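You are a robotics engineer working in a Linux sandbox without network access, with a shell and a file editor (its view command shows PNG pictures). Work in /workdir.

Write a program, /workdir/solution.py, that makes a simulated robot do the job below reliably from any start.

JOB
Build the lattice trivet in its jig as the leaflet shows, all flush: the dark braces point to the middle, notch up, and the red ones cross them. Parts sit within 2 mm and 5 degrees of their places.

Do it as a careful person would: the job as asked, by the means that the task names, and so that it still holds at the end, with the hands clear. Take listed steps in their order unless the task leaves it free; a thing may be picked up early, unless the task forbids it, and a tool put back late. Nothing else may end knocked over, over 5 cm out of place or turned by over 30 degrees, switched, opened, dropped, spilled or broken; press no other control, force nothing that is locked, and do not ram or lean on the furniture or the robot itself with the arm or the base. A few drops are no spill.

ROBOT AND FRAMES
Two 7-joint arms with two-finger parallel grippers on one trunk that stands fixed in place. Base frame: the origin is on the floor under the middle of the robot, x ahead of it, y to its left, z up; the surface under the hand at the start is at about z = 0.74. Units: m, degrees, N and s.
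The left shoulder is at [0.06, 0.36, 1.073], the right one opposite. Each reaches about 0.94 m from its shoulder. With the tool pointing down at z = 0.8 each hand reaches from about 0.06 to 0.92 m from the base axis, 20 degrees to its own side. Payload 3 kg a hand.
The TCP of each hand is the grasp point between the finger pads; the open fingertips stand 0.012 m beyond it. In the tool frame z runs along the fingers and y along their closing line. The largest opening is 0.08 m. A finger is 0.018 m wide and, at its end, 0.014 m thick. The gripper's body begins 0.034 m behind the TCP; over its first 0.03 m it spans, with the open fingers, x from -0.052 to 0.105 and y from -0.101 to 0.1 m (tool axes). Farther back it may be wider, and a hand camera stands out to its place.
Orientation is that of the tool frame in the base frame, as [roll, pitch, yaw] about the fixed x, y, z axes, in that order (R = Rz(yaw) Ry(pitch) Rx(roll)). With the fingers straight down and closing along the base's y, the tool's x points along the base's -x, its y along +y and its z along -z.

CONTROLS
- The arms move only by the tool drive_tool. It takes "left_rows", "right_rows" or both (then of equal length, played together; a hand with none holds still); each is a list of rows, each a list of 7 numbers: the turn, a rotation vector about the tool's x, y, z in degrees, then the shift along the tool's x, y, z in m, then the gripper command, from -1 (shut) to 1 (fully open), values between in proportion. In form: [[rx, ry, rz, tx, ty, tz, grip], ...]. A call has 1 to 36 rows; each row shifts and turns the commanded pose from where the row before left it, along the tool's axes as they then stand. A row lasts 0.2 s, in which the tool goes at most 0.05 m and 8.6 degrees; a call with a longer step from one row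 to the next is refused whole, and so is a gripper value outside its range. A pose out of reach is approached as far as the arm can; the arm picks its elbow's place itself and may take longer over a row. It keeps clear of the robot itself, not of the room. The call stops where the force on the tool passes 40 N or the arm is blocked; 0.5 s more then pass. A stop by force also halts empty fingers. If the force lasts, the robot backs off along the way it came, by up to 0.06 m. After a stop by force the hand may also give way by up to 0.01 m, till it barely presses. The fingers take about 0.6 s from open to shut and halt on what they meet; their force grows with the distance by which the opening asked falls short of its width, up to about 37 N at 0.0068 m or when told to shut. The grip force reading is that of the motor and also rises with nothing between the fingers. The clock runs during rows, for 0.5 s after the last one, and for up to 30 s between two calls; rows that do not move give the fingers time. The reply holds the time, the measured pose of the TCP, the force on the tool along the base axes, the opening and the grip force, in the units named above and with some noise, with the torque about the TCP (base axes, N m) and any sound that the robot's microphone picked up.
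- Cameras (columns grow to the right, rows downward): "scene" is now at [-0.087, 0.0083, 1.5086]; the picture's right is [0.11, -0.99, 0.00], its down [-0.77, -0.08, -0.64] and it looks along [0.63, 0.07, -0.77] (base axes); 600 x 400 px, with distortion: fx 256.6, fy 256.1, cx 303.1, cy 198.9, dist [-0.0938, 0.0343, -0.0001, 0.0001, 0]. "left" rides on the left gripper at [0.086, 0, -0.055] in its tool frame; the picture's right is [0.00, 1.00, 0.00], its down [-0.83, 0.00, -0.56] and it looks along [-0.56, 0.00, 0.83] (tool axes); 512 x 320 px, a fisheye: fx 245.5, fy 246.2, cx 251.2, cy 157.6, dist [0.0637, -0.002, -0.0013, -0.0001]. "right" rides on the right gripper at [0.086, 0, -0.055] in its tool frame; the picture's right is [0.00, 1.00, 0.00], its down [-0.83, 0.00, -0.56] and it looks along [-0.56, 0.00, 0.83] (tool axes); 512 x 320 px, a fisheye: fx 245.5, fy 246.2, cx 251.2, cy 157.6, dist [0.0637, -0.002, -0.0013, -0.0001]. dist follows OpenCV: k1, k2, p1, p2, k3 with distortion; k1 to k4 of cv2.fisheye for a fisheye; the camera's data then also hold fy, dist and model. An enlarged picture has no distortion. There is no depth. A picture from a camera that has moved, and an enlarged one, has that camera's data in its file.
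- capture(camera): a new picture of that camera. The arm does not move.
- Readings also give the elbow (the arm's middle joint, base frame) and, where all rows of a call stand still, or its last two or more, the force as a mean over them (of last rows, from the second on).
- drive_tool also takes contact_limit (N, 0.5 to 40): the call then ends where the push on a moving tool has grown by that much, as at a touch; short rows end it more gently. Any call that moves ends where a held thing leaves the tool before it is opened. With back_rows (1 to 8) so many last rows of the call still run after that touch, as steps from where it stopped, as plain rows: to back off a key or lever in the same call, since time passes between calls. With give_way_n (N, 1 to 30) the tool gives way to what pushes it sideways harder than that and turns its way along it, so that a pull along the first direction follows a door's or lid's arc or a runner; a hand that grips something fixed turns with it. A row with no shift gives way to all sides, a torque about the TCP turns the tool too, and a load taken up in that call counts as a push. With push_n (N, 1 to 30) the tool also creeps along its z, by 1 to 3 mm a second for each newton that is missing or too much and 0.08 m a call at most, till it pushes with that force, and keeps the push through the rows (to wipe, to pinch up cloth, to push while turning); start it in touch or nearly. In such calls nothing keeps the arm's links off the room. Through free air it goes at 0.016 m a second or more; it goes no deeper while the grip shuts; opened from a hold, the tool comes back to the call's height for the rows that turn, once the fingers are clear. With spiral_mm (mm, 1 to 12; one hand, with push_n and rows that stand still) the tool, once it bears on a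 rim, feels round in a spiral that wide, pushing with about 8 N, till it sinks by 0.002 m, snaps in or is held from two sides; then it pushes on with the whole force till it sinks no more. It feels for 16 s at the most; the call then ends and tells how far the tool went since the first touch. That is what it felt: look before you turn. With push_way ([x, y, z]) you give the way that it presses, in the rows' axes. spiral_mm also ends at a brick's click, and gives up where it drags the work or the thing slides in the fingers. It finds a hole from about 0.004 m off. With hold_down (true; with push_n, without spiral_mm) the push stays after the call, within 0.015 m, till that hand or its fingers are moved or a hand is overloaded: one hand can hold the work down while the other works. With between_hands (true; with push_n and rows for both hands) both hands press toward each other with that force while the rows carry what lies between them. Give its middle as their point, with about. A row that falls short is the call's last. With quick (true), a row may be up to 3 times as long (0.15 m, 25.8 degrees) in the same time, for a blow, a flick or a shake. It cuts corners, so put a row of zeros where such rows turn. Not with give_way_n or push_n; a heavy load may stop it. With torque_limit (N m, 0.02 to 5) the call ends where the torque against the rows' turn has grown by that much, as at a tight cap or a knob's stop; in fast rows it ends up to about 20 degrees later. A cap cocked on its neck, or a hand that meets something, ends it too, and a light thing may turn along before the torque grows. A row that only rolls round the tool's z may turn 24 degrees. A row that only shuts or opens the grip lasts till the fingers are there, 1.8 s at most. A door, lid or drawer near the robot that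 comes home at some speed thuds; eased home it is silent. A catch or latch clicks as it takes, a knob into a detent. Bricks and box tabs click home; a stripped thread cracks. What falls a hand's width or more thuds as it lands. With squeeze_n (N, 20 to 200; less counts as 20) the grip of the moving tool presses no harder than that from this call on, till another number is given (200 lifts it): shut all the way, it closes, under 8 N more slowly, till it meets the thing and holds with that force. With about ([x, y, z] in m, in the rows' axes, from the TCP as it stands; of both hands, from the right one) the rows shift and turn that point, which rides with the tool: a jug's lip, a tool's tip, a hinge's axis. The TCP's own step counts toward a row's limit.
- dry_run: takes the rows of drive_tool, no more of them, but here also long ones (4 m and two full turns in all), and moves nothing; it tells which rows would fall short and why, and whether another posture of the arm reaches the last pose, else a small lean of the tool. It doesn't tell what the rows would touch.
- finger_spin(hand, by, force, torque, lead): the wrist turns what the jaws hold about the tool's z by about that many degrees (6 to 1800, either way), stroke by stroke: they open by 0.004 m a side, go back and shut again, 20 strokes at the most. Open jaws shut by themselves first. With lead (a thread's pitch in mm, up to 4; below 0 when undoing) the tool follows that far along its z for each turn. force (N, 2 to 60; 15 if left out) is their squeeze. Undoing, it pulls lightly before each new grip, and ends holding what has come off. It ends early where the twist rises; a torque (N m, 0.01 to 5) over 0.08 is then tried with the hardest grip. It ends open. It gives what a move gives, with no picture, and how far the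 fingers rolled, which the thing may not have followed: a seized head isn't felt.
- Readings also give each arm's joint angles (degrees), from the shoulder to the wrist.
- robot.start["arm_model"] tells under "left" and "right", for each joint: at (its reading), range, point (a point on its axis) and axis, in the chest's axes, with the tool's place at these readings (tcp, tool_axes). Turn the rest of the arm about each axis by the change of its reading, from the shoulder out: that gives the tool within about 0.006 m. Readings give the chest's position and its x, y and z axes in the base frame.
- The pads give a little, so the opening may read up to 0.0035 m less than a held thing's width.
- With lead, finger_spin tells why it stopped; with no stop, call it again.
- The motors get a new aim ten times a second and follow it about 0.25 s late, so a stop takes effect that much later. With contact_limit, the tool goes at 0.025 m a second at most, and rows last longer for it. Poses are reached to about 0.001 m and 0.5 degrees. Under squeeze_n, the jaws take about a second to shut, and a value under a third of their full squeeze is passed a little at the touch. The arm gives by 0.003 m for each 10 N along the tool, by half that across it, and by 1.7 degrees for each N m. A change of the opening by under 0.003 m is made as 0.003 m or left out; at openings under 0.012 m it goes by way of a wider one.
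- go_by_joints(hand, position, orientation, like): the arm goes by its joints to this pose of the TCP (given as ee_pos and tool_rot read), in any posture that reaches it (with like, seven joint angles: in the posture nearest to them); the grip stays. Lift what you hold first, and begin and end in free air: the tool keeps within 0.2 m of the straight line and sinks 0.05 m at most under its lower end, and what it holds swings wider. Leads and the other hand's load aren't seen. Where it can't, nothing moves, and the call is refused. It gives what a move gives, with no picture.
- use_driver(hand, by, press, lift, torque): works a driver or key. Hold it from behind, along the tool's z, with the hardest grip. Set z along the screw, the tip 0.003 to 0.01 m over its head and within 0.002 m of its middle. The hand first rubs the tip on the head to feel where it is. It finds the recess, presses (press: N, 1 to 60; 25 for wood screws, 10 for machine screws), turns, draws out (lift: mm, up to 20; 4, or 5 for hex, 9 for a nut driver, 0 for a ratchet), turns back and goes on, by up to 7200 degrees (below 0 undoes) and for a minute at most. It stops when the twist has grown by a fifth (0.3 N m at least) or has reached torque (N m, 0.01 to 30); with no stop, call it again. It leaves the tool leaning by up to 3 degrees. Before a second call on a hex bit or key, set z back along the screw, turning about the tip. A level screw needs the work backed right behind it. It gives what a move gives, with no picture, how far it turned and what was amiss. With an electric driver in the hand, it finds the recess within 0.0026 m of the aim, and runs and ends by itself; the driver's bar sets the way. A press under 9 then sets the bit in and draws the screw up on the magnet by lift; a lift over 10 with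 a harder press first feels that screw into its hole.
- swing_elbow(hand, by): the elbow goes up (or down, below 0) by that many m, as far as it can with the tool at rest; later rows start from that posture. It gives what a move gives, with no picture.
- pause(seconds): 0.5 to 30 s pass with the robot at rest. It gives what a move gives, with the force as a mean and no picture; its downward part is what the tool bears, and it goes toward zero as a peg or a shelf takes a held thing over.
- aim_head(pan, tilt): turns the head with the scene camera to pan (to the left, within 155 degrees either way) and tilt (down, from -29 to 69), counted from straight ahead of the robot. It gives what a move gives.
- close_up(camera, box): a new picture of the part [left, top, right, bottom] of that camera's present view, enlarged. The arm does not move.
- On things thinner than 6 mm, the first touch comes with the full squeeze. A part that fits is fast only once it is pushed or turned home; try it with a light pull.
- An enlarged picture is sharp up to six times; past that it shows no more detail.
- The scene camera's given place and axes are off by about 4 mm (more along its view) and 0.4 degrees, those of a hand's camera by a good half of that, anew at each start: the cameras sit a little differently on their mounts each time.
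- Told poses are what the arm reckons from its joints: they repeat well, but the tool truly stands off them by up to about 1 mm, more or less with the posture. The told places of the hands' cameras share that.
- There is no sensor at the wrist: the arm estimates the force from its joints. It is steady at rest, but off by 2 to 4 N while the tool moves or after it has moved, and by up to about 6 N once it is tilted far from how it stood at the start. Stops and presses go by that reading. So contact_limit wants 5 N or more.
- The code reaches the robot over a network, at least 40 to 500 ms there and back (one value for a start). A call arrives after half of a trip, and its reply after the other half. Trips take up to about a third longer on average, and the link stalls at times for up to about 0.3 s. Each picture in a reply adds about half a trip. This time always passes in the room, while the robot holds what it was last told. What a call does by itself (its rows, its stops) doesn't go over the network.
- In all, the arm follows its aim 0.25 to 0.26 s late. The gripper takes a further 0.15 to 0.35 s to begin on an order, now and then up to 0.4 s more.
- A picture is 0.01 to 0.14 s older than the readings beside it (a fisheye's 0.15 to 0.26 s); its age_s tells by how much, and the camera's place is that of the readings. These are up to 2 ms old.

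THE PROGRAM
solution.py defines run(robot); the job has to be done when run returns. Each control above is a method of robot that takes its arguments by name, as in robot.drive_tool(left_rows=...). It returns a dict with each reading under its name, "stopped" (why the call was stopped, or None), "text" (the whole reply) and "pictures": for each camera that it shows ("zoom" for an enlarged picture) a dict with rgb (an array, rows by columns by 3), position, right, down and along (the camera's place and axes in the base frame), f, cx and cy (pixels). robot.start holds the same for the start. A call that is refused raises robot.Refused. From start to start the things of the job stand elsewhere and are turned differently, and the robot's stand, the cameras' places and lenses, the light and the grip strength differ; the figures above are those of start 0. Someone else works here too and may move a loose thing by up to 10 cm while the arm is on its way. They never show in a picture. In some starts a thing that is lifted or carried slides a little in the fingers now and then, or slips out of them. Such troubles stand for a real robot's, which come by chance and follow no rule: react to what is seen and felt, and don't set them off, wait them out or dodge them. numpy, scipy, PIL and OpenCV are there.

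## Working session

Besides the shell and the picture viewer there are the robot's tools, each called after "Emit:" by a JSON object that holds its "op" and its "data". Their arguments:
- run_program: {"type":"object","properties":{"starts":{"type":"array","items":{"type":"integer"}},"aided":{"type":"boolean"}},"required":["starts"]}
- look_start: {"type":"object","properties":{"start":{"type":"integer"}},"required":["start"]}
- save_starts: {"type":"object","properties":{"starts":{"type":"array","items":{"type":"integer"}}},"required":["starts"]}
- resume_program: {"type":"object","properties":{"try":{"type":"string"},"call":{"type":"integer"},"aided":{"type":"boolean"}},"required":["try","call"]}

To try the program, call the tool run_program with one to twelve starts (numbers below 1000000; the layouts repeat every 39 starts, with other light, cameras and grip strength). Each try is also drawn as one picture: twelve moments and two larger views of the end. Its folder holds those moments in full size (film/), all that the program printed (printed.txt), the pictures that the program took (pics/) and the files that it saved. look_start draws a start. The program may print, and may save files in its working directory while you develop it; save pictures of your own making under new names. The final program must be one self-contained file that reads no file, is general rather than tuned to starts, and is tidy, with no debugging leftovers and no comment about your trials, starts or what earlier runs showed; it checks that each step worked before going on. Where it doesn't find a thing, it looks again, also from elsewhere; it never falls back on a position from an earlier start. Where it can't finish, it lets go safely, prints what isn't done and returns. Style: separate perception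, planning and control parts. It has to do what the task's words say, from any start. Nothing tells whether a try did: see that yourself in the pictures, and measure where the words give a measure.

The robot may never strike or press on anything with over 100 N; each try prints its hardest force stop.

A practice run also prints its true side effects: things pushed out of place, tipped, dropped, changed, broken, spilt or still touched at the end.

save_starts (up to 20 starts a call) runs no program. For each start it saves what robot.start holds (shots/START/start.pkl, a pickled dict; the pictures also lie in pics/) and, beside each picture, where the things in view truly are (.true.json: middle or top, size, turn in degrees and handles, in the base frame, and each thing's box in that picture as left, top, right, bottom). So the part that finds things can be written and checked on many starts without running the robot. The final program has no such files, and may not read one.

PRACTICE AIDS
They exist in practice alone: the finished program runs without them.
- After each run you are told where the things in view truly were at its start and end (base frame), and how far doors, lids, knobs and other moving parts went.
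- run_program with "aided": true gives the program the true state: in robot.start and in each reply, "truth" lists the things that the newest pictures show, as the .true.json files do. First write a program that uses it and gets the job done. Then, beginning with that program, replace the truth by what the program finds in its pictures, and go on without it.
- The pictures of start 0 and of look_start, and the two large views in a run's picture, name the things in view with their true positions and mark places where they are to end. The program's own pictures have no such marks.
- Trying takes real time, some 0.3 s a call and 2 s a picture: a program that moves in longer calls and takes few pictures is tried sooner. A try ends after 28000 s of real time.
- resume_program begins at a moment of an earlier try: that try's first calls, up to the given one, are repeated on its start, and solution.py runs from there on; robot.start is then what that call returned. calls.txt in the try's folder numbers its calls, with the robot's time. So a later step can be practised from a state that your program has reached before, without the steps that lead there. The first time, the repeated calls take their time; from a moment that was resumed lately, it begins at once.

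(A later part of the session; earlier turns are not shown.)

```bash
cd /workdir && cat src/f_builder.py
```

```text
# ------------------------------------------------------------------------------------------------
# Control: the job
# ------------------------------------------------------------------------------------------------

PUSH, FLUSH = 15, 1.6 * MM
PATIENCE, AWKWARD = 48, 8.5
ROUGHLY = (1, 1, 1, 0.6, 0.6, 0.6)
EXACTLY = {INTO_SLOTS: (0.6, 0.25, 0.8, 0.5, 0.3, 0.2), INTO_NOTCHES: (0.35, 0.35, 1, 0.4, 0.3, 0.13),
           INTO_CORNERS: (0.4, 0.3, 0.6, 0.5, 0.5, 0.3)}


class Insertion:
    """Brings a held part into its place by sight and touch."""

    def __init__(self, scene, arm, place, goal):
        self.scene, self.arm, self.place = scene, arm, place
        self.seat, self.first_hold = inv(scene.lattice.pose) @ goal, arm.load.local
        self.gripped_end = -1 if inv(arm.load.local)[0, 3] < 0 else 1
        self.home = self.ways = None

    def sight(self):
        """Looks, and works out the tool's readings with the part seated and on the two ways in."""
        scene, arm = self.scene, self.arm
        view, tool = arm.look()
        arm.load.local, share = scene.measure_hold(view, tool, arm.load)
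        offset, goal, grasp = tool.parent.pose @ inv(tool.pose), scene.lattice.pose @ self.seat, inv(arm.load.local)
        self.home = offset @ goal @ grasp
        self.ways = {end: offset @ entry_poses(goal, self.place, end) @ grasp for end in (1, -1)}
        return share

    def check_hold(self):
        """Looks, and gives up on a part that has slid so far that it has to be gripped anew."""
        place = self.place
        share = self.sight()
        slide = np.abs(untwist(self.arm.load.local @ inv(self.first_hold))).max()
        # An upper bar shows no notches, so only a small slide of it can be measured well.
        limit = 1.5 if place.way is INTO_NOTCHES else 6
        if share < SEEN or slide > limit or np.isinf(release_height(self.scene, place, self.home)[0]):
            raise Setback(f"the {place.kind.name} has slid in the fingers")

    def heights(self):
        """How far the two ends of the part are above their seats."""
        load = self.arm.load
        ends = apply(load.local, load.spine[[0, -1]])
        return (apply(self.arm.pose, ends) - apply(self.home, ends))[:, 2]

    def way_left(self):
        return self.arm.pose[2, 3] - self.home[2, 3]

    def line_up(self, attempt):
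        """Puts the part exactly over its place, and returns the way in. Tries take the usable ways in turn."""
        arm, place = self.arm, self.place
        self.check_hold()
        costs = {end: strain(arm.side, self.ways[end]).max()
                 for end in ((self.gripped_end,) if place.kind is BAR else (1, -1))}
        usable = [end for end in sorted(costs, key=costs.get) if np.isfinite(costs[end])]
        if not usable:
            raise Setback(f"{place.name} is out of reach")
        end = usable[attempt % len(usable)]
        drop = max(arm.aim[2, 3] - self.ways[end][0][2, 3], 0.005)
        arm.move(lifted(self.ways[end][0], drop))
        if arm.lower(drop) and arm.pose[2, 3] > self.ways[end][0][2, 3] + 2 * MM:
            raise Setback(f"something lies over {place.name}")
        self.check_hold()
        arm.land(self.ways[end][0], EXACTLY[place.way])
        return self.ways[end] @ inv(self.ways[end][0]) @ arm.aim

    def enter(self, way):
        """Takes the part along its way in; says whether it has entered."""
        arm, place = self.arm, self.place
        if not arm.drive(way[1:3], contact_limit=TOUCH):
            return False
        arm.drive(way[3:], contact_limit=PUSH)
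        if place.kind is not BAR:
            self.sight()
            return self.heights().max() < place.entry - ENTERED
        arm.lower(self.way_left() + 3 * MM)
        self.sight()
        if place.way is INTO_SLOTS and self.way_left() > 4.5 * MM:
            return False
        for _ in range(3):
            if self.heights().max() > FLUSH:
                self.weave()
        return self.way_left() < 3.5 * MM

    def weave(self):
        """Swings a bar about its gripped end while pressing, so that the other end drops in."""
        arm = self.arm
        pivot = Part(BAR, arm.aim @ arm.load.local).spot @ turn(yaw=90 - 90 * self.gripped_end) @ shift(BAR.length / 2)
        arm.rub(weaving(arm.aim, pivot, (2.5, 0) if self.place.way is INTO_SLOTS else (0, 1.2), 1.5), 12)
        self.sight()

    def run(self):
        """Leaves the part in its place, as deep as the fingers can follow it."""
        arm = self.arm
        for attempt in range(4):
            way = self.line_up(attempt)
            if self.enter(way):
                break
            arm.move(lifted(way[0], 8 * MM))
        else:
            raise Setback(f"{self.place.name} does not go in")
        short = release_height(self.scene, self.place, self.home)[1]
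        depth = self.way_left() + (-short if short else 6 * MM)
        if depth > MM:
            arm.lower(depth, PUSH)
        arm.release(RELEASE_PLAY)


class Workshop:
    """The two arms and the head: moves them about the scene, and keeps the scene up to date."""

    def __init__(self, robot):
        self.arms = {side: Arm(robot, side) for side in SIDES}
        self.head = Head(robot)
        self.scene = None

    def travel(self, arm, goal):
        path = route(self.scene, arm.side, arm.aim, goal, arm.points)
        if path is None:
            arm.goal = goal
            raise Setback(f"the {arm.side} hand has no free way")
        arm.follow(path)

    def rise(self, arm):
        if arm.is_turned_over:
            arm.drive(sweep(arm.side, arm.aim, lifted(arm.aim, 0.25)))
            arm.unwind(0.15)
        arm.move(aloft(self.scene, arm.aim, arm.points))

    def park(self, arm):
        if not arm.is_resting:
            self.rise(arm)
            self.travel(arm, arm.rest)
        if arm.is_wound:
            arm.unwind()

    def engage(self, side, opening):
        """The empty arm of that side, ready to move, with the other one out of its way."""
        arm = self.arms[side]
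        self.park(self.arms[OTHER[side]])
        if arm.is_wound:
            self.park(arm)
        arm.asked_opening = opening
        return arm

    def starts(self):
        return {side: arm.aim for side, arm in self.arms.items()}

    def prepare(self, pan):
        """Finds the jig and its surroundings, and brings the three cameras to agree on it."""
        for arm in self.arms.values():
            arm.move(lifted(arm.aim, max(arm.rest[2, 3] - arm.aim[2, 3], 0)))
            arm.unwind()
        view = self.head.look(pan)
        jig = find_jig(view, TABLE_HEIGHT)
        if not jig:
            raise Setback("the jig is not to be seen")
        self.scene, seen = Scene(jig), jig.pose
        self.find_surroundings(view)
        right, left = (self.calibrate(side) for side in SIDES)
        jig.local = right @ twist(untwist(inv(right) @ left) / 2)
        view.camera.local = inv(view.camera.parent.pose) @ jig.pose @ inv(seen) @ view.camera.pose
        self.scene.align(view, view.camera, HEAD_DOUBT)
        self.head.mount_error = view.camera.local
        self.find_surroundings(view)
        self.scene.find_loose_parts(view, self.scene.middle, self.scene.half_size)

    def find_surroundings(self, view):
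        scene = self.scene
        scene.find_table(view)
        scene.leaflet = find_leaflet(view, scene.table, scene.jig) or scene.leaflet
        if not scene.leaflet:
            raise Setback("the leaflet is not to be seen")

    def calibrate(self, side):
        """Finds where the camera sits on the hand, from three sides and a touch; returns the jig's pose."""
        arm, jig, inward = self.engage(side, WIDE_OPEN), Frame(self.scene.jig.pose, solid=JIG), -SIDES[side]
        looks = []
        for x, y, z, yaw in ((-0.03, -0.07, 0.17, 90), (-0.12, -0.03, 0.17, 0), (-0.07, -0.05, 0.08, 40)):
            self.travel(arm, self.scene.jig.pose @ shift(x, y * inward, z) @ turn(180, 0, 180 + yaw * inward))
            looks.append(arm.look())
        views, tools = zip(*looks)
        search(views[0], jig, [jig], jig, nudges(span(26, 2), span(26, 2), span(9, 3)), blur=3)
        fit(views[:1], [jig], [jig], {jig: level(5, 2, height=5)}, reaches=(8, 5))
        mounts = tuple(view.camera for view in views)
        doubts = {mounts: (2, 2, 5, 0.3, 0.3, 0.3), **{tool: (0.3, 0.3, 0.3, 0.06, 0.06, 0.06) for tool in tools}}
        fit(views, [jig], [jig], {jig: level(5, 1, height=5), **doubts}, reaches=(12, 8, 4))
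        arm.set_opening(0.015)
        floor = lifted(arm.aim, jig.pose[2, 3] + FINGERTIP * MM - arm.aim[2, 3])
        arm.move(lifted(floor, 0.02))
        touched = arm.lower(0.04, stride=1.5 * MM)
        sink = shift(z=arm.pose[2, 3] - floor[2, 3])
        arm.move(lifted(floor, CARRY_HEIGHT))
        for frame in (jig, *mounts):
            frame.local = inv(frame.pose @ inv(frame.local)) @ sink @ frame.pose
        fit(views, [jig], [jig], {jig: level(3, 1), **doubts}, reaches=(5, 3, 2))
        if not touched or min(support(view, jig, [jig]) for view in views) < SEEN:
            raise Setback(f"the {side} camera does not agree on the jig")
        arm.mount.local = mounts[0].local
        return jig.pose

    def look_around(self, pan):
        """Clears the hands, and returns the head's view."""
        for arm in self.arms.values():
            self.park(arm)
        view = self.head.look(pan)
        self.scene.align(view, view.camera, HEAD_DOUBT)
        return view

    def look_down(self, pose):
        """Looks for the parts round a point of the table with a hand camera."""
        scene = self.scene
        spot = shift(*pose[:2, 3], scene.table[2, 3])
        look = plan_looking(scene, self.starts(), spot)
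        if look:
            arm = self.engage(look.side, WIDE_OPEN)
            self.travel(arm, look.tool)
            view, tool = arm.look()
            scene.align(view, tool, ARM_DOUBT)
            scene.find_loose_parts(view, spot, (0.3, 0.3), inspecting=True)

    def look_for_missing(self):
        """Looks down on the jig and then all over the table, until every part is accounted for."""
        scene = self.scene
        spots = scene.middle @ nudges(x=(-200, 120), y=span(330, 330))
        for spot in [scene.table, *sorted(spots, key=lambda spot: norm(spot - scene.table))]:
            if any(map(scene.missing, KINDS)):
                self.look_down(spot)

    def inspect(self, arm, carry):
        """Goes over a loose part and measures it with the hand camera; says whether the carry still suits."""
        scene, part = self.scene, carry.part
        self.travel(arm, lifted(part.spot @ carry.pick, CARRY_HEIGHT))
        stance = part.stance
        seen = scene.settle(arm.look()[0], part.kind, around(part.spot, part.kind), [stance], without=part)
        part.support, part.inspected = seen.support, seen.support > SEEN
        if not part.inspected:
            raise Setback(f"a {part.kind.name} is not where it was")
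        part.local = seen.pose
        return part.stance == stance and np.isfinite(with_pick(scene, carry).cost)

    def pick_up(self, carry):
        """Looks at the part, grips and lifts it. Returns the arm, or None if what it sees calls for another plan."""
        arm, part = self.engage(carry.side, carry.opening), carry.part
        if not self.inspect(arm, carry):
            return None
        pick = part.spot @ carry.pick
        arm.asked_opening = with_pick(self.scene, carry).opening
        arm.move(lifted(pick, 0.03))
        arm.land(lifted(pick, 0.02), ROUGHLY)
        arm.lower(arm.pose[2, 3] - pick[2, 3])
        if arm.pose[2, 3] > pick[2, 3] + 2.5 * MM:
            raise Setback(f"the fingers met something beside a {part.kind.name}")
        arm.grip(part.kind, twist(untwist(inv(arm.pose) @ pick) * (1, 0, 1, 0, 1, 0)) @ carry.hold)
        self.scene.loose.remove(part)
        self.rise(arm)
        return arm

    def carry_over(self, arm, goal):
        self.travel(arm, aloft(self.scene, goal @ inv(arm.load.local), arm.points))

    def look_at_load(self, arm):
        """Measures the hold, and says whether that worked."""
        hold, share = self.scene.measure_hold(*arm.look(), arm.load)
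        if share > SEEN:
            arm.load.local = hold
        return share > SEEN

    def put_down(self, arm, goal):
        """Stands the held part on the table at goal and lets go."""
        self.carry_over(arm, goal)
        self.look_at_load(arm)
        arm.move(lifted(goal @ inv(arm.load.local), 0.02))
        self.let_go(arm, 0.03)

    def let_go(self, arm, depth):
        arm.lower(depth)
        kind, stance = arm.load.kind, Part(arm.load.kind, arm.pose @ arm.load.local).stance
        pose = arm.pose @ arm.load.local
        spot = shift(*pose[:2, 3], self.scene.table[2, 3]) @ turn(yaw=heading(pose))
        self.scene.loose.append(Part(kind, spot @ resting(kind, stance)))
        arm.release(2 * RELEASE_PLAY)
        self.rise(arm)

    def put_away(self, arm, suits=None):
        """Stands the held part on a free spot, if possible one where it suits."""
        self.rise(arm)
        hold = arm.load.local
        carry = Carry(0, arm.side, Part(arm.load.kind, turn(roll=180) @ hold), None, None, hold, None)
        for wish in (suits, None):
            goal = with_spot(self.scene, carry, arm.aim, free_spots(self.scene, arm.load.kind), wish).goal
            if goal is not None:
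                return self.put_down(arm, goal)
        raise Setback(f"there is no room for a {arm.load.kind.name}")

    def hand_over(self, giver, carry):
        """Lets the other hand take the held part, and returns that arm."""
        kind, taker = giver.load.kind, self.arms[OTHER[giver.side]]
        self.carry_over(giver, carry.goal)
        if not self.look_at_load(giver):
            raise Setback(f"the {kind.name} has slid in the fingers")
        giver.move(carry.goal @ inv(giver.load.local))
        grip = giver.pose @ giver.load.local @ inv(carry.next_hold)
        taker.asked_opening = held_width(kind, carry.next_hold) + 0.014
        self.travel(taker, grip @ shift(z=-STAND_OFF))
        try:
            taker.move(grip @ shift(z=-0.025))
            taker.land(grip @ shift(z=-0.025), ROUGHLY)
            taker.feel((grip - taker.pose)[:3, 3])
            if taker.is_off(grip, 3, 2):
                raise Setback(f"the hands did not meet on a {kind.name}")
            giver.set_opening(0)
            taker.grip(kind, carry.next_hold)
            giver.release(0.014)
        finally:
            for arm in (giver, taker):
                if not arm.load:
                    arm.move(arm.aim @ shift(z=-STAND_OFF))
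        self.park(giver)
        return taker

    def press(self, spot):
        """Presses on a spot with shut fingertips, weaving if need be; says whether they get down to it."""
        press = plan_pressing(self.scene, self.starts(), spot)
        if not press:
            raise Setback("no hand can press there")
        arm = self.engage(press.side, 0)
        self.travel(arm, lifted(press.tool, 0.022))
        arm.lower(0.03, PUSH)
        if arm.pose[2, 3] - press.tool[2, 3] > FLUSH:
            arm.rub(weaving(arm.aim, spot @ shift(0.1), (0, 2), 1.2), 2 * PUSH)
        proud = arm.pose[2, 3] - press.tool[2, 3]
        self.rise(arm)
        return -3 * FLUSH < proud < FLUSH

    def drag(self, drag):
        """Slides a part along under shut fingertips, and looks where it has got to."""
        arm = self.engage(drag.side, 0)
        self.travel(arm, lifted(drag.tool, CARRY_HEIGHT))
        arm.move(lifted(drag.tool, 0.012))
        if arm.lower(0.018):
            shares = np.linspace(0, 1, int(norm(drag.step) / (4 * MM)) + 3)
            arm.rub([shift(*share * drag.step) @ arm.aim for share in shares], TOUCH)
        self.rise(arm)
        self.scene.loose.remove(drag.part)
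        self.scene.failed_poses.append(drag.tool)
        self.look_down(shift(*drag.step) @ drag.part.pose)


class Builder:
    """Looks, plans and moves until each place of the leaflet is filled."""

    def __init__(self, robot):
        self.shop = Workshop(robot)
        self.places = {place.name: place for place in leaflet_steps()}
        self.prepared, self.trouble, self.pressed = False, [], None

    @property
    def scene(self):
        return self.shop.scene

    def open_places(self):
        return [place for name, place in self.places.items() if not self.scene or name not in self.scene.built]

    def put_in(self, arm, goal, place):
        """Puts the held part into its place and presses it home."""
        part = self.scene.awaited = Part(place.kind, self.scene.lattice.pose @ place.pose)
        self.shop.carry_over(arm, goal)
        Insertion(self.scene, arm, place, goal).run()
        self.scene.loose.append(part)
        self.shop.rise(arm)
        self.press_home(part, place, first_end=-np.sign((inv(part.pose) @ arm.pose)[0, 3]) or 1)

    def press_home(self, part, place, first_end=1):
        """Presses on a part that lies in its place, and counts it as built if it feels flush."""
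        scene, self.pressed = self.scene, place
        seated = Part(place.kind, place.pose, scene.lattice)
        for along in (first_end, -first_end) if place.kind is BAR else (0,):
            if not self.shop.press(seated.spot @ shift(along * PITCH * MM, 0, HEIGHT * MM)):
                raise Setback(f"{place.name} is not flush")
        scene.loose.remove(part)
        scene.built[place.name], scene.awaited = seated, None

    def clear_stray(self, part, place):
        """Presses a part home that has fallen into the open place, or else stands it on the table."""
        if not part.inspected:
            part.inspected = True
            return self.shop.look_down(part.pose)
        ends = apply(inv(self.scene.lattice.pose @ place.pose) @ part.pose, part.spine[[0, -1]])
        in_place = np.abs(np.abs(ends[:, :2]) - part.spine[-1, :2]).max() < 2.5 * MM
        if in_place and (part.kind, part.stance) == (place.kind, place.stance) and self.pressed is not place:
            self.press_home(part, place)
        elif not self.fetch([part]):
            raise Setback(f"a fallen {part.kind.name} can't be taken")
        elif part not in self.scene.loose:
            self.take_stock(0)

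    def fetch(self, parts, suits=None):
        """Carries one of the parts to a free spot, or drags it toward one; says whether there was a way to."""
        carry = plan_fetching(self.scene, parts, suits)
        drag = plan_dragging(self.scene, parts) if not carry or carry.cost > AWKWARD else None
        if drag and (not carry or drag.cost < carry.cost):
            self.shop.drag(drag)
            return True
        arm = carry and self.shop.pick_up(carry)
        if arm:
            self.shop.put_down(arm, carry.goal)
        return bool(carry)

    def stand_up(self, parts, place):
        """Turns one of the parts toward the stance that the place needs; says whether there was a way to."""
        def suits(part):
            return plan_placing(scene, [part], place) if part.stance == place.stance else turnable(part)

        def turnable(part):
            return plan_turning(scene, [part], place.stance)

        scene, carry = self.scene, plan_turning(self.scene, parts, place.stance)
        if not carry:
            return self.fetch(parts, turnable)
        arm = self.shop.pick_up(carry)
        if arm:
            self.shop.put_away(self.shop.hand_over(arm, carry), suits)
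        return True

    def advance(self, place):
        """Takes one step toward filling a place."""
        scene = self.scene
        strays = [part for part in scene.loose if scene.is_stray(part)]
        if strays:
            return self.clear_stray(max(strays, key=lambda part: part.pose[2, 3]), place)
        parts = [part for part in scene.loose if part.kind is place.kind]
        ready = [part for part in parts if part.stance == place.stance]
        carry = plan_placing(scene, ready, place)
        if carry:
            arm, self.pressed = self.shop.pick_up(carry), None
            return arm and self.put_in(arm, carry.goal, place)
        if self.fetch(ready, lambda part: plan_placing(scene, [part], place)):
            return
        if self.stand_up([part for part in parts if part.stance % 180], place):
            return
        doubtful = [part for part in parts if not part.inspected]
        if doubtful:
            return self.shop.look_down(doubtful[0].pose)
        if scene.missing(place.kind) or not self.stand_up([part for part in parts if part not in ready], place):
            raise Setback(f"no part for {place.name} can be taken")

    def note_trouble(self):
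        """Remembers what the arms were heading for, and where they were, when a step went wrong."""
        busy = [arm for arm in self.shop.arms.values() if not arm.is_resting]
        self.scene.failed_poses += [arm.goal for arm in busy]
        self.trouble = self.trouble or [arm.pose for arm in busy]

    def take_stock(self, pan):
        """Frees the hands, finds the loose parts anew, and checks the built ones."""
        shop, scene = self.shop, self.scene
        for arm in sorted(shop.arms.values(), key=lambda arm: bool(arm.load)):
            if arm.load:
                shop.put_away(arm)
            shop.park(arm)
        view = shop.look_around(pan)
        shop.find_surroundings(view)
        scene.find_loose_parts(view, scene.middle, scene.half_size)
        while self.trouble:
            shop.look_down(self.trouble.pop())
        shop.look_for_missing()
        proud = scene.check_built(view)
        shop.look_for_missing()
        if not any(map(scene.is_stray, scene.loose)):
            for name in proud:
                scene.loose.append(scene.built.pop(name))
                self.press_home(scene.loose[-1], self.places[name])

    def build(self):
        """Goes on until the trivet stands checked; after too many vain steps in a row it returns why not."""
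        upset, reason, idle, fewest = False, "nothing helps", 0, len(self.places)
        while idle < PATIENCE:
            pan, todo = (0, 0, 12, -12)[idle % 4], self.open_places()
            try:
                if not self.prepared:
                    self.shop.prepare(pan)
                    self.prepared = True
                    self.shop.look_for_missing()
                elif upset or not todo:
                    self.take_stock(pan)
                    if not self.open_places():
                        return None
                else:
                    self.advance(todo[0])
                upset = False
            except Setback as setback:
                upset, reason = True, str(setback)
                if self.prepared:
                    self.note_trouble()
            idle = 0 if len(self.open_places()) < fewest else idle + 1
            fewest = min(fewest, len(self.open_places()))
        return reason

    def finish(self):
        """Lets go of what the hands hold, and takes them away."""
        for arm in sorted(self.shop.arms.values(), key=lambda arm: bool(arm.load)):
            with contextlib.suppress(Setback):
                if arm.load:
                    self.shop.put_away(arm)
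            with contextlib.suppress(Setback):
                if arm.load:
                    self.shop.let_go(arm, 0.2)
                if self.prepared:
                    self.shop.park(arm)


def run(robot):
    builder = Builder(robot)
    reason = builder.build()
    builder.finish()
    if builder.open_places():
        print("Not done:", ", ".join(place.name for place in builder.open_places()))
    if reason:
        print("Stopped because", reason)
```

```bash
cd /workdir && cat src/d_planning.py
```

```text
# ------------------------------------------------------------------------------------------------
# Planning
# ------------------------------------------------------------------------------------------------

# A place is where a part belongs, in the jig's frame. Lowered into it, the part first meets something when
# it is entry above its seat. Its way in is a list of steps for the end that goes first: how far toward that
# end and how high over the entry (mm), and how steeply it dips. That end is pushed against its stop, which
# leaves all the play to the other. The upper bars go in level, guided by their notches.
Place = namedtuple("Place", "name kind stance pose entry way")
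INTO_SLOTS = ((-1.5, 3, 1.6), (-1.5, 0, 1.6), (-1.5, -3.5, 1.6),
              (1.4, -3.5, 1.6), (1.4, -3.5, 1.6), (1.4, -4, 0.8), (1.4, -4.5, 0))
INTO_NOTCHES = ((0, 3, 0),)
INTO_CORNERS = ((-1.5, 3, 4), (-1.5, 0.3, 4), (-1.5, -2.3, 4),
                (0.9, -2.3, 4), (0.9, -2.3, 4), (0.9, -2.4, 2), (0.9, -2.5, 0), (0, -4.5, 0))


def leaflet_steps():
    """The sixteen places, in the order of the leaflet."""
    def place(name, kind, stance, x, y, yaw, entry, way):
        pose = shift(x * MM, y * MM) @ turn(yaw=yaw) @ resting(kind, stance)
        return Place(name, kind, stance, pose, entry * MM, way)

    steps = [place(f"lower bar {n}", BAR, NOTCH_UP, x, 0, 90, RAIL_HEIGHT, INTO_SLOTS) for n, x in enumerate(-LINES, 1)]
    steps += [place(f"upper bar {n}", BAR, NOTCH_DOWN, 0, y, 0, HEIGHT, INTO_NOTCHES)
              for n, y in enumerate(LINES[[1, 2, 0, 3]], 1)]
    for kind, stance, slant in ((DARK, NOTCH_UP, 45), (RED, NOTCH_DOWN, -45)):
        steps += [place(f"{kind.name} {n}", kind, stance, x, y, slant * np.sign(x * y), HEIGHT, INTO_CORNERS)
                  for n, (x, y) in enumerate(grid((PITCH, -PITCH), (PITCH, -PITCH)), 1)]
    return steps


SIDES, OTHER = {"right": -1, "left": 1}, {"right": "left", "left": "right"}
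ARM_LENGTH, HAND_LENGTH, WRIST_OFFSET, WRIST_RANGE = 0.7194, 0.207, 0.088, (-209, 119)
CARRY_HEIGHT = (BASE_HEIGHT + HEIGHT + 20) * MM
GRIP_DEPTH, RELEASE_PLAY, ENTERED, WIDE_OPEN, STAND_OFF = 8.5 * MM, 6 * MM, 2.5 * MM, 0.08, 0.1


def shoulder(side):
    return np.array([0.06, 0.36 * SIDES[side], 1.073])


def wrist_state(side, poses):
    """For tool poses, the wrist's distance from the shoulder and the angle of its last joint."""
    tool_x, tool_z = poses[..., :3, 0], poses[..., :3, 2]
    flange = poses[..., :3, 3] - HAND_LENGTH * tool_z - shoulder(side)
    outward = flange - (flange * tool_z).sum(-1, keepdims=True) * tool_z
    outward /= norm(outward, axis=-1, keepdims=True)
    roll = np.degrees(np.arctan2((np.cross(outward, tool_x) * tool_z).sum(-1), -(outward * tool_x).sum(-1)))
    return norm(flange - WRIST_OFFSET * outward, axis=-1), (SIDES[side] * roll + 225) % 360 - 225


def strain(side, poses):
    """A cost for tool poses near the arm's limits; infinite beyond them."""
    stretch, roll = wrist_state(side, poses)
    spare_length = np.minimum(ARM_LENGTH - stretch, stretch - 0.24)
    spare_roll = np.minimum(roll - WRIST_RANGE[0], WRIST_RANGE[1] - roll)
    cost = 4 * np.maximum(1 - spare_length / 0.025, 0) ** 2 + 3 * np.maximum(1 - spare_roll / 20, 0) ** 2
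    return np.where((spare_length > 0.002) & (spare_roll > 3), cost, np.inf)


def hand_points(opening):
    """Points (x, y, z, radius) that cover the hand, in the tool frame."""
    y = opening / MM / 2
    half = np.vstack([
        grid(span(9, 4.5), y + np.array([0, 7, 14]), (FINGERTIP, 6, 0, -7), 0),
        grid(span(10, 10), y + 20, -18, 1), grid(span(10, 10), y + 26, -27, 1),
        grid(span(18, 9), np.linspace(0, 94, 12), -40, 6), grid(span(14, 7), 97, (-44, -52, -65, -80, -95), 7),
        grid((-19, 19), 100, -36, 2),
        grid((-22, 22), np.linspace(0, 94, 10), (-55, -70), 7), grid((-28, 28), np.linspace(0, 90, 8), -95, 8),
        grid((-49, -40), (0, 13), (-40, -52, -64, -76), 6), grid((78, 88, 95), (0, 11), (-47, -58), 6),
        grid(102, (0, 11), (-58, -70), 6), grid(span(60, 30), (0, 30, 60), -125, 20)])
    return np.vstack([half, half * [1, -1, 1, 1]]) * MM


def load_points(kind, hold):
    """Points (x, y, z, radius) that cover a part in the hand."""
    spine = apply(hold, grid(span(kind.length / 2 - 4 * MM, 8 * MM), 0, (-5 * MM, 5 * MM)))
    return np.c_[spine, np.full(len(spine), 6 * MM)]


def sweep(side, start, goal):
    """Tool poses a row apart from start to goal, in an arc about the shoulder that the wrist can follow.

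    The tool tilts the shortest way while it spins; swinging its tilt round would turn the wrist over.
    """
    ends = []
    for pose in (start, goal):
        x, y, z = pose[:3, 3] - shoulder(side)
        bearing = np.degrees(np.arctan2(y, x))
        tilt = np.degrees(np.cross(pose[:3, 2], (0, 0, 1)) / np.sinc(np.arccos(min(-pose[2, 2], 1)) / np.pi))
        spin = heading(twist([0, 0, 0, *-tilt]) @ pose)
        expected = bearing + 180 + SIDES[side] * wrist_state(side, pose)[1]
        ends.append(np.r_[np.hypot(x, y), z, bearing, tilt[:2], spin + 360 * round((expected - spin) / 360)])
    change = ends[1] - ends[0]
    length = norm([*change[:2], np.radians(change[2]) * max(ends[0][0], ends[1][0])])
    count = int(1.6 * max(length / 0.048, np.abs(change[3:]).sum() / 8.4)) + 1
    shares = (1 - np.cos(np.linspace(0, np.pi, count + 1)[1:])) / 2
    return np.array([shift(*shoulder(side) + apply(turn(yaw=bearing), (radius, 0, z)))
                     @ twist((0, 0, 0, *tilt, 0)) @ turn(180, 0, spin)
                     for radius, z, bearing, *tilt, spin in ends[0] + shares[:, None] * change])


def route(scene, side, start, goal, points, without=None):
    """Tool poses from start to goal that keep the points clear, or None; it turns well before the leaflet."""
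    def drawn_back(pose, limit):
        return shift(min(limit - pose[0, 3], 0)) @ pose

    front = scene.leaflet.pose[0, 3]
    ways = [[]] + [[drawn_back(start, front - gap), drawn_back(goal, front - gap)] for gap in (0.12, 0.2, 0.3)]
    for way in ways:
        stops = [start] + way + [goal]
        path = np.concatenate([sweep(side, a, b) for a, b in zip(stops, stops[1:])])
        needed = min(0.015, scene.clearance([start, goal], points, without) - MM)
        within_reach = np.isfinite(strain(side, path))
        if within_reach[within_reach.argmax():].all() and scene.clearance(path, points, without) > needed:
            return path
    return None


def grip_pose(top, yaw, offset, lean, depth):
    """The tool over a spot: its camera toward yaw, its fingertips offset that way and depth below top."""
    tip = shift(offset, 0, top - depth + 9 * MM * abs(np.sin(np.radians(lean))))
    return turn(yaw=yaw) @ tip @ turn(pitch=lean) @ turn(roll=180) @ shift(z=-FINGERTIP * MM)


def lifted(pose, height):
    return shift(z=height) @ pose


def aloft(scene, tool, points):
    """The tool pose, raised till all the points pass well over the lattice."""
    lowest = (apply(tool, points[:, :3])[:, 2] - points[:, 3]).min()
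    return lifted(tool, max(scene.table[2, 3] + CARRY_HEIGHT - lowest, 0))


def crowding(clearance):
    return 3 * max(1 - clearance / 0.006, 0) ** 2 if clearance > 0.0005 else np.inf


def ill_luck(scene, tool):
    """A cost for a tool pose over which things have gone wrong more than once."""
    near = [norm((pose - tool)[:2, 3]) < 0.02 and norm(untwist(inv(pose) @ tool)[3:]) < 5 for pose in scene.failed_poses]
    return 3 * max(sum(near) - 1, 0)


def cheapest(options, finish, most=4000):
    """The cheapest option after finish, which is slow, has completed it and added to its cost."""
    best = None
    for option in sorted((option for option in options if np.isfinite(option.cost)), key=lambda each: each.cost)[:most]:
        if best and option.cost >= best.cost - 0.2:
            break
        option = finish(option)
        if np.isfinite(option.cost) and (not best or option.cost < best.cost):
            best = option
    return best


# A carry takes a part with the tool at pick, in the frame of the part's spot, and the fingers opening wide.
# The part then lies at hold in the tool frame and is brought to the pose goal. If the other hand is to take
# it over there, next_hold is where it lies in that hand.
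Carry = namedtuple("Carry", "cost side part pick opening hold goal next_hold", defaults=[None])


def loaded_points(kind, hold):
    return np.vstack([hand_points(held_width(kind, hold)), load_points(kind, hold)])


def held_width(kind, hold):
    return (kind.length, kind.width, HEIGHT * MM)[np.abs(hold[1, :3]).argmax()]


def with_pick(scene, carry):
    """The carry with the opening that leaves most room on the way down, and the cost of that room."""
    part, tool = carry.part, carry.part.spot @ carry.pick
    way_down = [lifted(tool, height) for height in (0, 0.01, 0.025, CARRY_HEIGHT)]
    skew = np.arccos(min(abs(carry.pick[0, :3] @ carry.hold[:3, 0]), 1))
    least = held_width(part.kind, carry.hold) / np.cos(skew) + 0.02 * np.tan(skew)
    cost, opening = min((crowding(scene.clearance(way_down, hand_points(opening))), -opening)
                        for opening in np.minimum(np.add(least, (0.006, 0.01, 0.016)), WIDE_OPEN))
    if skew > 0.1:
        cost += crowding(scene.clearance(lifted(tool, 0.02), load_points(part.kind, carry.hold), without=part))
    return carry._replace(cost=carry.cost + cost + ill_luck(scene, tool), opening=-opening)


def has_route(scene, side, kind, hold, start, goal, without=None):
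    points = loaded_points(kind, hold)
    return route(scene, side, aloft(scene, start, points), aloft(scene, goal, points), points, without) is not None


def release_height(scene, place, tool, without=None):
    """The cost and the height of the best moment to let go, for a tool pose that would seat its part."""
    points = hand_points(place.kind.width + RELEASE_PLAY)
    return min((crowding(scene.clearance(lifted(tool, height), points, without)) + 150 * height, height)
               for height in (0, 0.003, 0.008, 0.01, 0.012) if height < place.entry - ENTERED)


def seat_pose(scene, place, flip, roll):
    """A part's pose in its place, rolled a little about the line where it enters."""
    pivot = place.pose @ turn(roll=-place.stance) @ shift(z=place.entry - HEIGHT * MM / 2)
    return scene.lattice.pose @ pivot @ turn(yaw=flip) @ turn(roll=roll) @ inv(pivot) @ place.pose


def entry_poses(seat, place, end):
    """Poses of a part from just over its place into it, with the given end (1 or -1) first."""
    toe = seat @ turn(roll=-place.stance) @ shift(end * place.kind.length / 2, 0, -HEIGHT * MM / 2)
    return np.array([lifted(toe @ shift(end * x * MM) @ turn(pitch=end * pitch) @ inv(toe) @ seat, place.entry + z * MM)
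                     for x, z, pitch in place.way])


def weaving(tool, pivot, lengthwise, swing):
    """Tool poses that swing about the frame pivot, more and more, while they shift along its x by lengthwise."""
    rows = np.arange(1, 36)
    steps = np.zeros((len(rows), 6))
    steps[:, 0] = lengthwise[0] * np.minimum(rows / 2, 1) + lengthwise[1] * np.sin(2 * np.pi * rows / 5)
    steps[:, 5] = swing * np.minimum(0.5 + rows / 30, 1) * np.sin(2 * np.pi * rows / 11.67)
    return pivot @ twist(steps) @ inv(pivot) @ tool


def plan_placing(scene, parts, place):
    """The best carry that takes one of the parts straight to its place, or None."""
    kind, options = place.kind, []
    offset = PITCH * MM if kind is BAR else 0.0
    rolls = span(9, 3) if place.entry < HEIGHT * MM else (0,)
    for end, lean in grid((0, 180), span(14, 7)):
        pick = grip_pose(HEIGHT * MM, end, offset, lean, GRIP_DEPTH)
        hold = inv(pick) @ resting(kind, place.stance)
        for side, flip, roll in itertools.product(SIDES, (0, 180), rolls):
            goal = seat_pose(scene, place, flip, roll)
            cost = (lean / 10) ** 2 + abs(roll) / 3 + strain(side, goal @ inv(hold))
            options += [Carry(cost + strain(side, part.spot @ pick) + 0.5 * norm(part.pose[:3, 3] - shoulder(side)),
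                              side, part, pick, None, hold, goal) for part in parts if np.isfinite(cost)]

    def finish(carry):
        part, tool = carry.part, carry.goal @ inv(carry.hold)
        carry = with_pick(scene, carry)
        cost = carry.cost + release_height(scene, place, tool, part)[0] + ill_luck(scene, tool)
        if np.isinf(cost) or not has_route(scene, carry.side, kind, carry.hold, part.spot @ carry.pick, tool, part):
            cost = np.inf
        return carry._replace(cost=cost)

    return cheapest(options, finish)


def plan_turning(scene, parts, stance):
    """The best carry that holds one of the parts out to the other hand, or None.

    The hands grip it a quarter turn apart, so the one that takes it can stand it a quarter turn nearer to stance.
    """
    def end_grip(kind, stance, end):
        top = standing_height(kind, stance)
        pick = grip_pose(top, end, PITCH * MM if kind is BAR else 0.022, 20, min(top - 2 * MM, 10 * MM))
        return pick, inv(pick) @ resting(kind, stance)

    options = []
    meetings = shift(0.48, 0, scene.table[2, 3] + 0.14) @ nudges(x=span(60, 30), yaw=np.r_[-30:31:15, 150:211:15])
    for part, end, quarter, side in itertools.product(parts, (0, 180), (90, -90), SIDES):
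        if (part.stance + quarter - stance) % 360 == 180:
            continue
        pick, hold = end_grip(part.kind, part.stance, end)
        next_hold = end_grip(part.kind, (part.stance + quarter) % 360, 180 - end)[1]
        goals = meetings @ turn(roll=part.stance + quarter / 2)
        givers, takers = goals @ inv(hold), goals @ inv(next_hold)
        costs = strain(side, part.spot @ pick) + 5 * np.abs(goals[:, 1, 0]) + 10 * np.abs(goals[:, 0, 3] - 0.48)
        for back in (np.eye(4), shift(z=-STAND_OFF)):
            costs += strain(side, givers @ back) + strain(OTHER[side], takers @ back)
        options += [Carry(cost, side, part, pick, None, hold, goal, next_hold)
                    for cost, goal, giver in zip(costs, goals, givers) if giver[1, 2] * SIDES[side] < 0]

    def finish(carry):
        carry, part = with_pick(scene, carry), carry.part
        passable = np.isfinite(carry.cost) and has_route(
            scene, carry.side, part.kind, carry.hold, part.spot @ carry.pick, carry.goal @ inv(carry.hold), part)
        return carry if passable else carry._replace(cost=np.inf)

    return cheapest(options, finish)


def free_spots(scene, kind):
    """Spots on the table where a part can stand well apart from everything."""
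    spots = scene.middle @ nudges(*(span(half / MM, 50) for half in scene.half_size), yaw=np.arange(0, 360, 30))
    spines = apply(spots, grid(span(kind.length / 2, 0.02), 0, 0.01))
    free = scene.is_over_table(spines, margin=0.07) & (spines[..., 0].max(1) < scene.leaflet.pose[0, 3] - 0.05)
    for body in scene.bodies():
        local = apply(inv(body.pose), spines)
        outside = np.maximum(np.maximum(body.solid.low - local, local - body.solid.high), 0)
        free &= norm(outside, axis=2).min(1) > 0.04
    return spots[free]


def with_spot(scene, carry, start, spots, suits=None):
    """The carry with a goal on one of the spots, near the tool pose start, where the part suits."""
    side, kind, hold = carry.side, carry.part.kind, carry.hold
    goals = spots @ resting(kind, carry.part.stance)
    tools = goals @ inv(hold)
    costs = (strain(side, tools) + 2 * norm(tools[:, :3, 3] - start[:3, 3], axis=1)
             + 8 * np.maximum(np.abs(norm(tools[:, :2, 3] - shoulder(side)[:2], axis=1) - 0.5) - 0.07, 0)
             + 8 * np.maximum(0.38 - tools[:, 0, 3], 0))
    points = hand_points(held_width(kind, hold) + 2 * RELEASE_PLAY)
    for index in np.argsort(costs)[:min(np.isfinite(costs).sum(), 600):5]:
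        if (scene.clearance(lifted(tools[index], 2 * MM), points, carry.part) > MM
                and (not suits or suits(Part(kind, goals[index])))
                and has_route(scene, side, kind, hold, start, tools[index], carry.part)):
            return carry._replace(cost=carry.cost + costs[index], goal=goals[index])
    return carry._replace(cost=np.inf)


def any_grips(part):
    """Carries, still without a goal, that take a part anywhere along it or by its ends.

    A skew grip turns the part as it shuts. With leaning fingers it is apt to tip the part over.
    """
    kind, top, carries = part.kind, standing_height(part.kind, part.stance), []
    offsets = np.r_[span(0.0775, 0.0155), -0.106, 0.106] if kind is BAR else span(0.028, 0.014)
    depths = np.unique(np.minimum(np.array([4.5, 6.5, 9, 12]) * MM, top - 2 * MM))
    skews, leans = span(60, 15), (-44, -36, -24, -12, 0, 12, 22)
    for end, offset, lean, roll, depth in grid((0, 180), offsets, leans, span(20, 10), depths):
        if depth + abs(roll) * 0.35 * MM > top - MM:
            continue
        square = grip_pose(top, end, offset, lean, depth)
        hold = inv(square) @ resting(kind, part.stance)
        point = turn(yaw=end) @ shift(offset, 0, top - depth / 2)
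        picks = point @ nudges(yaw=skews) @ turn(roll) @ inv(point) @ square
        shallow = ((depths[-1] - depth) / (4.5 * MM)) ** 2
        costs = (lean / 25) ** 2 + (roll / 12) ** 2 + (skews / 20) ** 2 + (offset / kind.length * 3) ** 2 + shallow
        costs += (skews != 0) * (abs(lean) / 8 + abs(roll) / 5 + shallow) * (part.stance % 180 == 0)
        carries += [(cost, pick, hold) for cost, pick in zip(costs, picks)]
    for yaw, lean in grid((90, 270), leans) if kind.length < WIDE_OPEN else ():
        pick = grip_pose(top, yaw, -9 * MM * np.sin(np.radians(lean)), lean, depths[-1])
        carries.append((2 + (lean / 25) ** 2, pick, inv(pick) @ resting(kind, part.stance)))
    tools = part.spot @ np.array([pick for _, pick, _ in carries])
    return [Carry(cost + extra, side, part, pick, None, hold, None)
            for side in SIDES for (cost, pick, hold), extra in zip(carries, strain(side, tools))]


def plan_fetching(scene, parts, suits=None):
    """The best carry that brings one of the parts, all of one kind, to a free spot where it suits, or None."""
    def finish(carry):
        carry = with_pick(scene, carry)
        if np.isinf(carry.cost):
            return carry
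        return with_spot(scene, carry, carry.part.spot @ carry.pick, spots, suits)

    if not parts:
        return None
    spots = free_spots(scene, parts[0].kind)
    return cheapest([carry for part in parts for carry in any_grips(part)], finish)


Reach = namedtuple("Reach", "cost side tool")


def plan_reaching(scene, starts, tools, costs, points):
    """The best of the tool poses for either hand, given where each one starts, or None."""
    options = [Reach(cost + norm(untwist(inv(start) @ tool)[3:]) / 90 + 5 * norm((tool - start)[:3, 3]), side, tool)
               for side, start in starts.items() for tool, cost in zip(tools, costs + strain(side, tools))]
    return cheapest(options, lambda reach: reach._replace(
        cost=reach.cost + crowding(scene.clearance(reach.tool, points)) + ill_luck(scene, reach.tool)))


def plan_pressing(scene, starts, spot):
    """The best way to put shut fingertips on a spot, or None."""
    ways, points = grid(np.arange(0, 360, 15), span(24, 8)), hand_points(0)
    tools = np.array([spot @ grip_pose(0, yaw, -9 * MM * np.sign(lean), lean, 0) for yaw, lean in ways])
    return plan_reaching(scene, starts, tools, (ways[:, 1] / 8) ** 2, points[points[:, 2] < -0.015])


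def plan_looking(scene, starts, spot):
    """The best way to look down on a spot with a hand camera, or None."""
    ways, sighted = grid(np.arange(0, 360, 30), (0, 10, 20, 30)), shift(-0.082, 0, 0.194)
    tools = np.array([spot @ turn(yaw=yaw) @ turn(180, slant - 34) @ inv(sighted) for yaw, slant in ways])
    return plan_reaching(scene, starts, tools, (ways[:, 1] / 8) ** 2, hand_points(WIDE_OPEN))


Drag = namedtuple("Drag", "cost side part tool step")


def is_handy(scene, part, step):
    """Whether a part, shifted by step, can be gripped squarely and with room to spare."""
    kind, top = part.kind, standing_height(part.kind, part.stance)
    points = hand_points(standing_height(kind, part.stance + 90) + 0.024)
    tools = [shift(*step) @ part.spot @ grip_pose(top, end, offset, lean, top / 2)
             for end, offset, lean in grid((0, 180), span(kind.length / 4, kind.length / 4), (0, -24))]
    return any(min(strain(side, tool) for side in SIDES) < 2 and scene.clearance(tool, points, part) > 2.5 * MM
               for tool in tools)


def ways_out(scene, part):
    """For each direction that has one, the shortest free slide that leaves a part handy."""
    for bearing in heading(part.pose) + np.arange(0, 360, 30):
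        steps = apply(turn(yaw=bearing), grid(np.arange(0, 0.3, 0.005), 0, 0))
        spines = apply(part.pose, part.spine) + steps[:, None]
        room = np.array([body.solid.distance(apply(inv(body.pose), spines)).min(1) for body in scene.bodies(part)])
        free = (room > np.minimum(room[:, :1] - MM, 0.012)).all(0) & scene.is_over_table(spines, margin=0.03)
        steps = steps[np.cumprod(free) > 0][6::4]
        yield from itertools.islice((step for step in steps if is_handy(scene, part, step)), 1)


def plan_dragging(scene, parts):
    """The best way to slide one of the parts into the open with shut fingertips on its top, or None."""
    def finish(drag):
        way = np.array([shift(*share * drag.step) @ drag.tool for share in np.linspace(0, 1, 9)])
        cost = strain(drag.side, way).max() + crowding(scene.clearance(way, hand_points(0), drag.part))
        return drag._replace(cost=drag.cost + cost + ill_luck(scene, drag.tool))

    options = []
    for part in parts:
        top = standing_height(part.kind, part.stance)
        steps = list(ways_out(scene, part)) if part.inspected and not is_handy(scene, part, (0, 0, 0)) else []
        for step, (yaw, lean, aside) in itertools.product(steps, grid(range(0, 360, 30), span(36, 12), span(12, 6))):
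            tool = part.spot @ grip_pose(top, yaw, -9 * MM * np.sign(lean), lean, 0) @ shift(y=aside * MM)
            cost = 20 * norm(step) + (lean / 20) ** 2 + (aside / 12) ** 2
            options += [Drag(cost + strain(side, tool), side, part, tool, step) for side in SIDES]
    return cheapest(options, finish)
```

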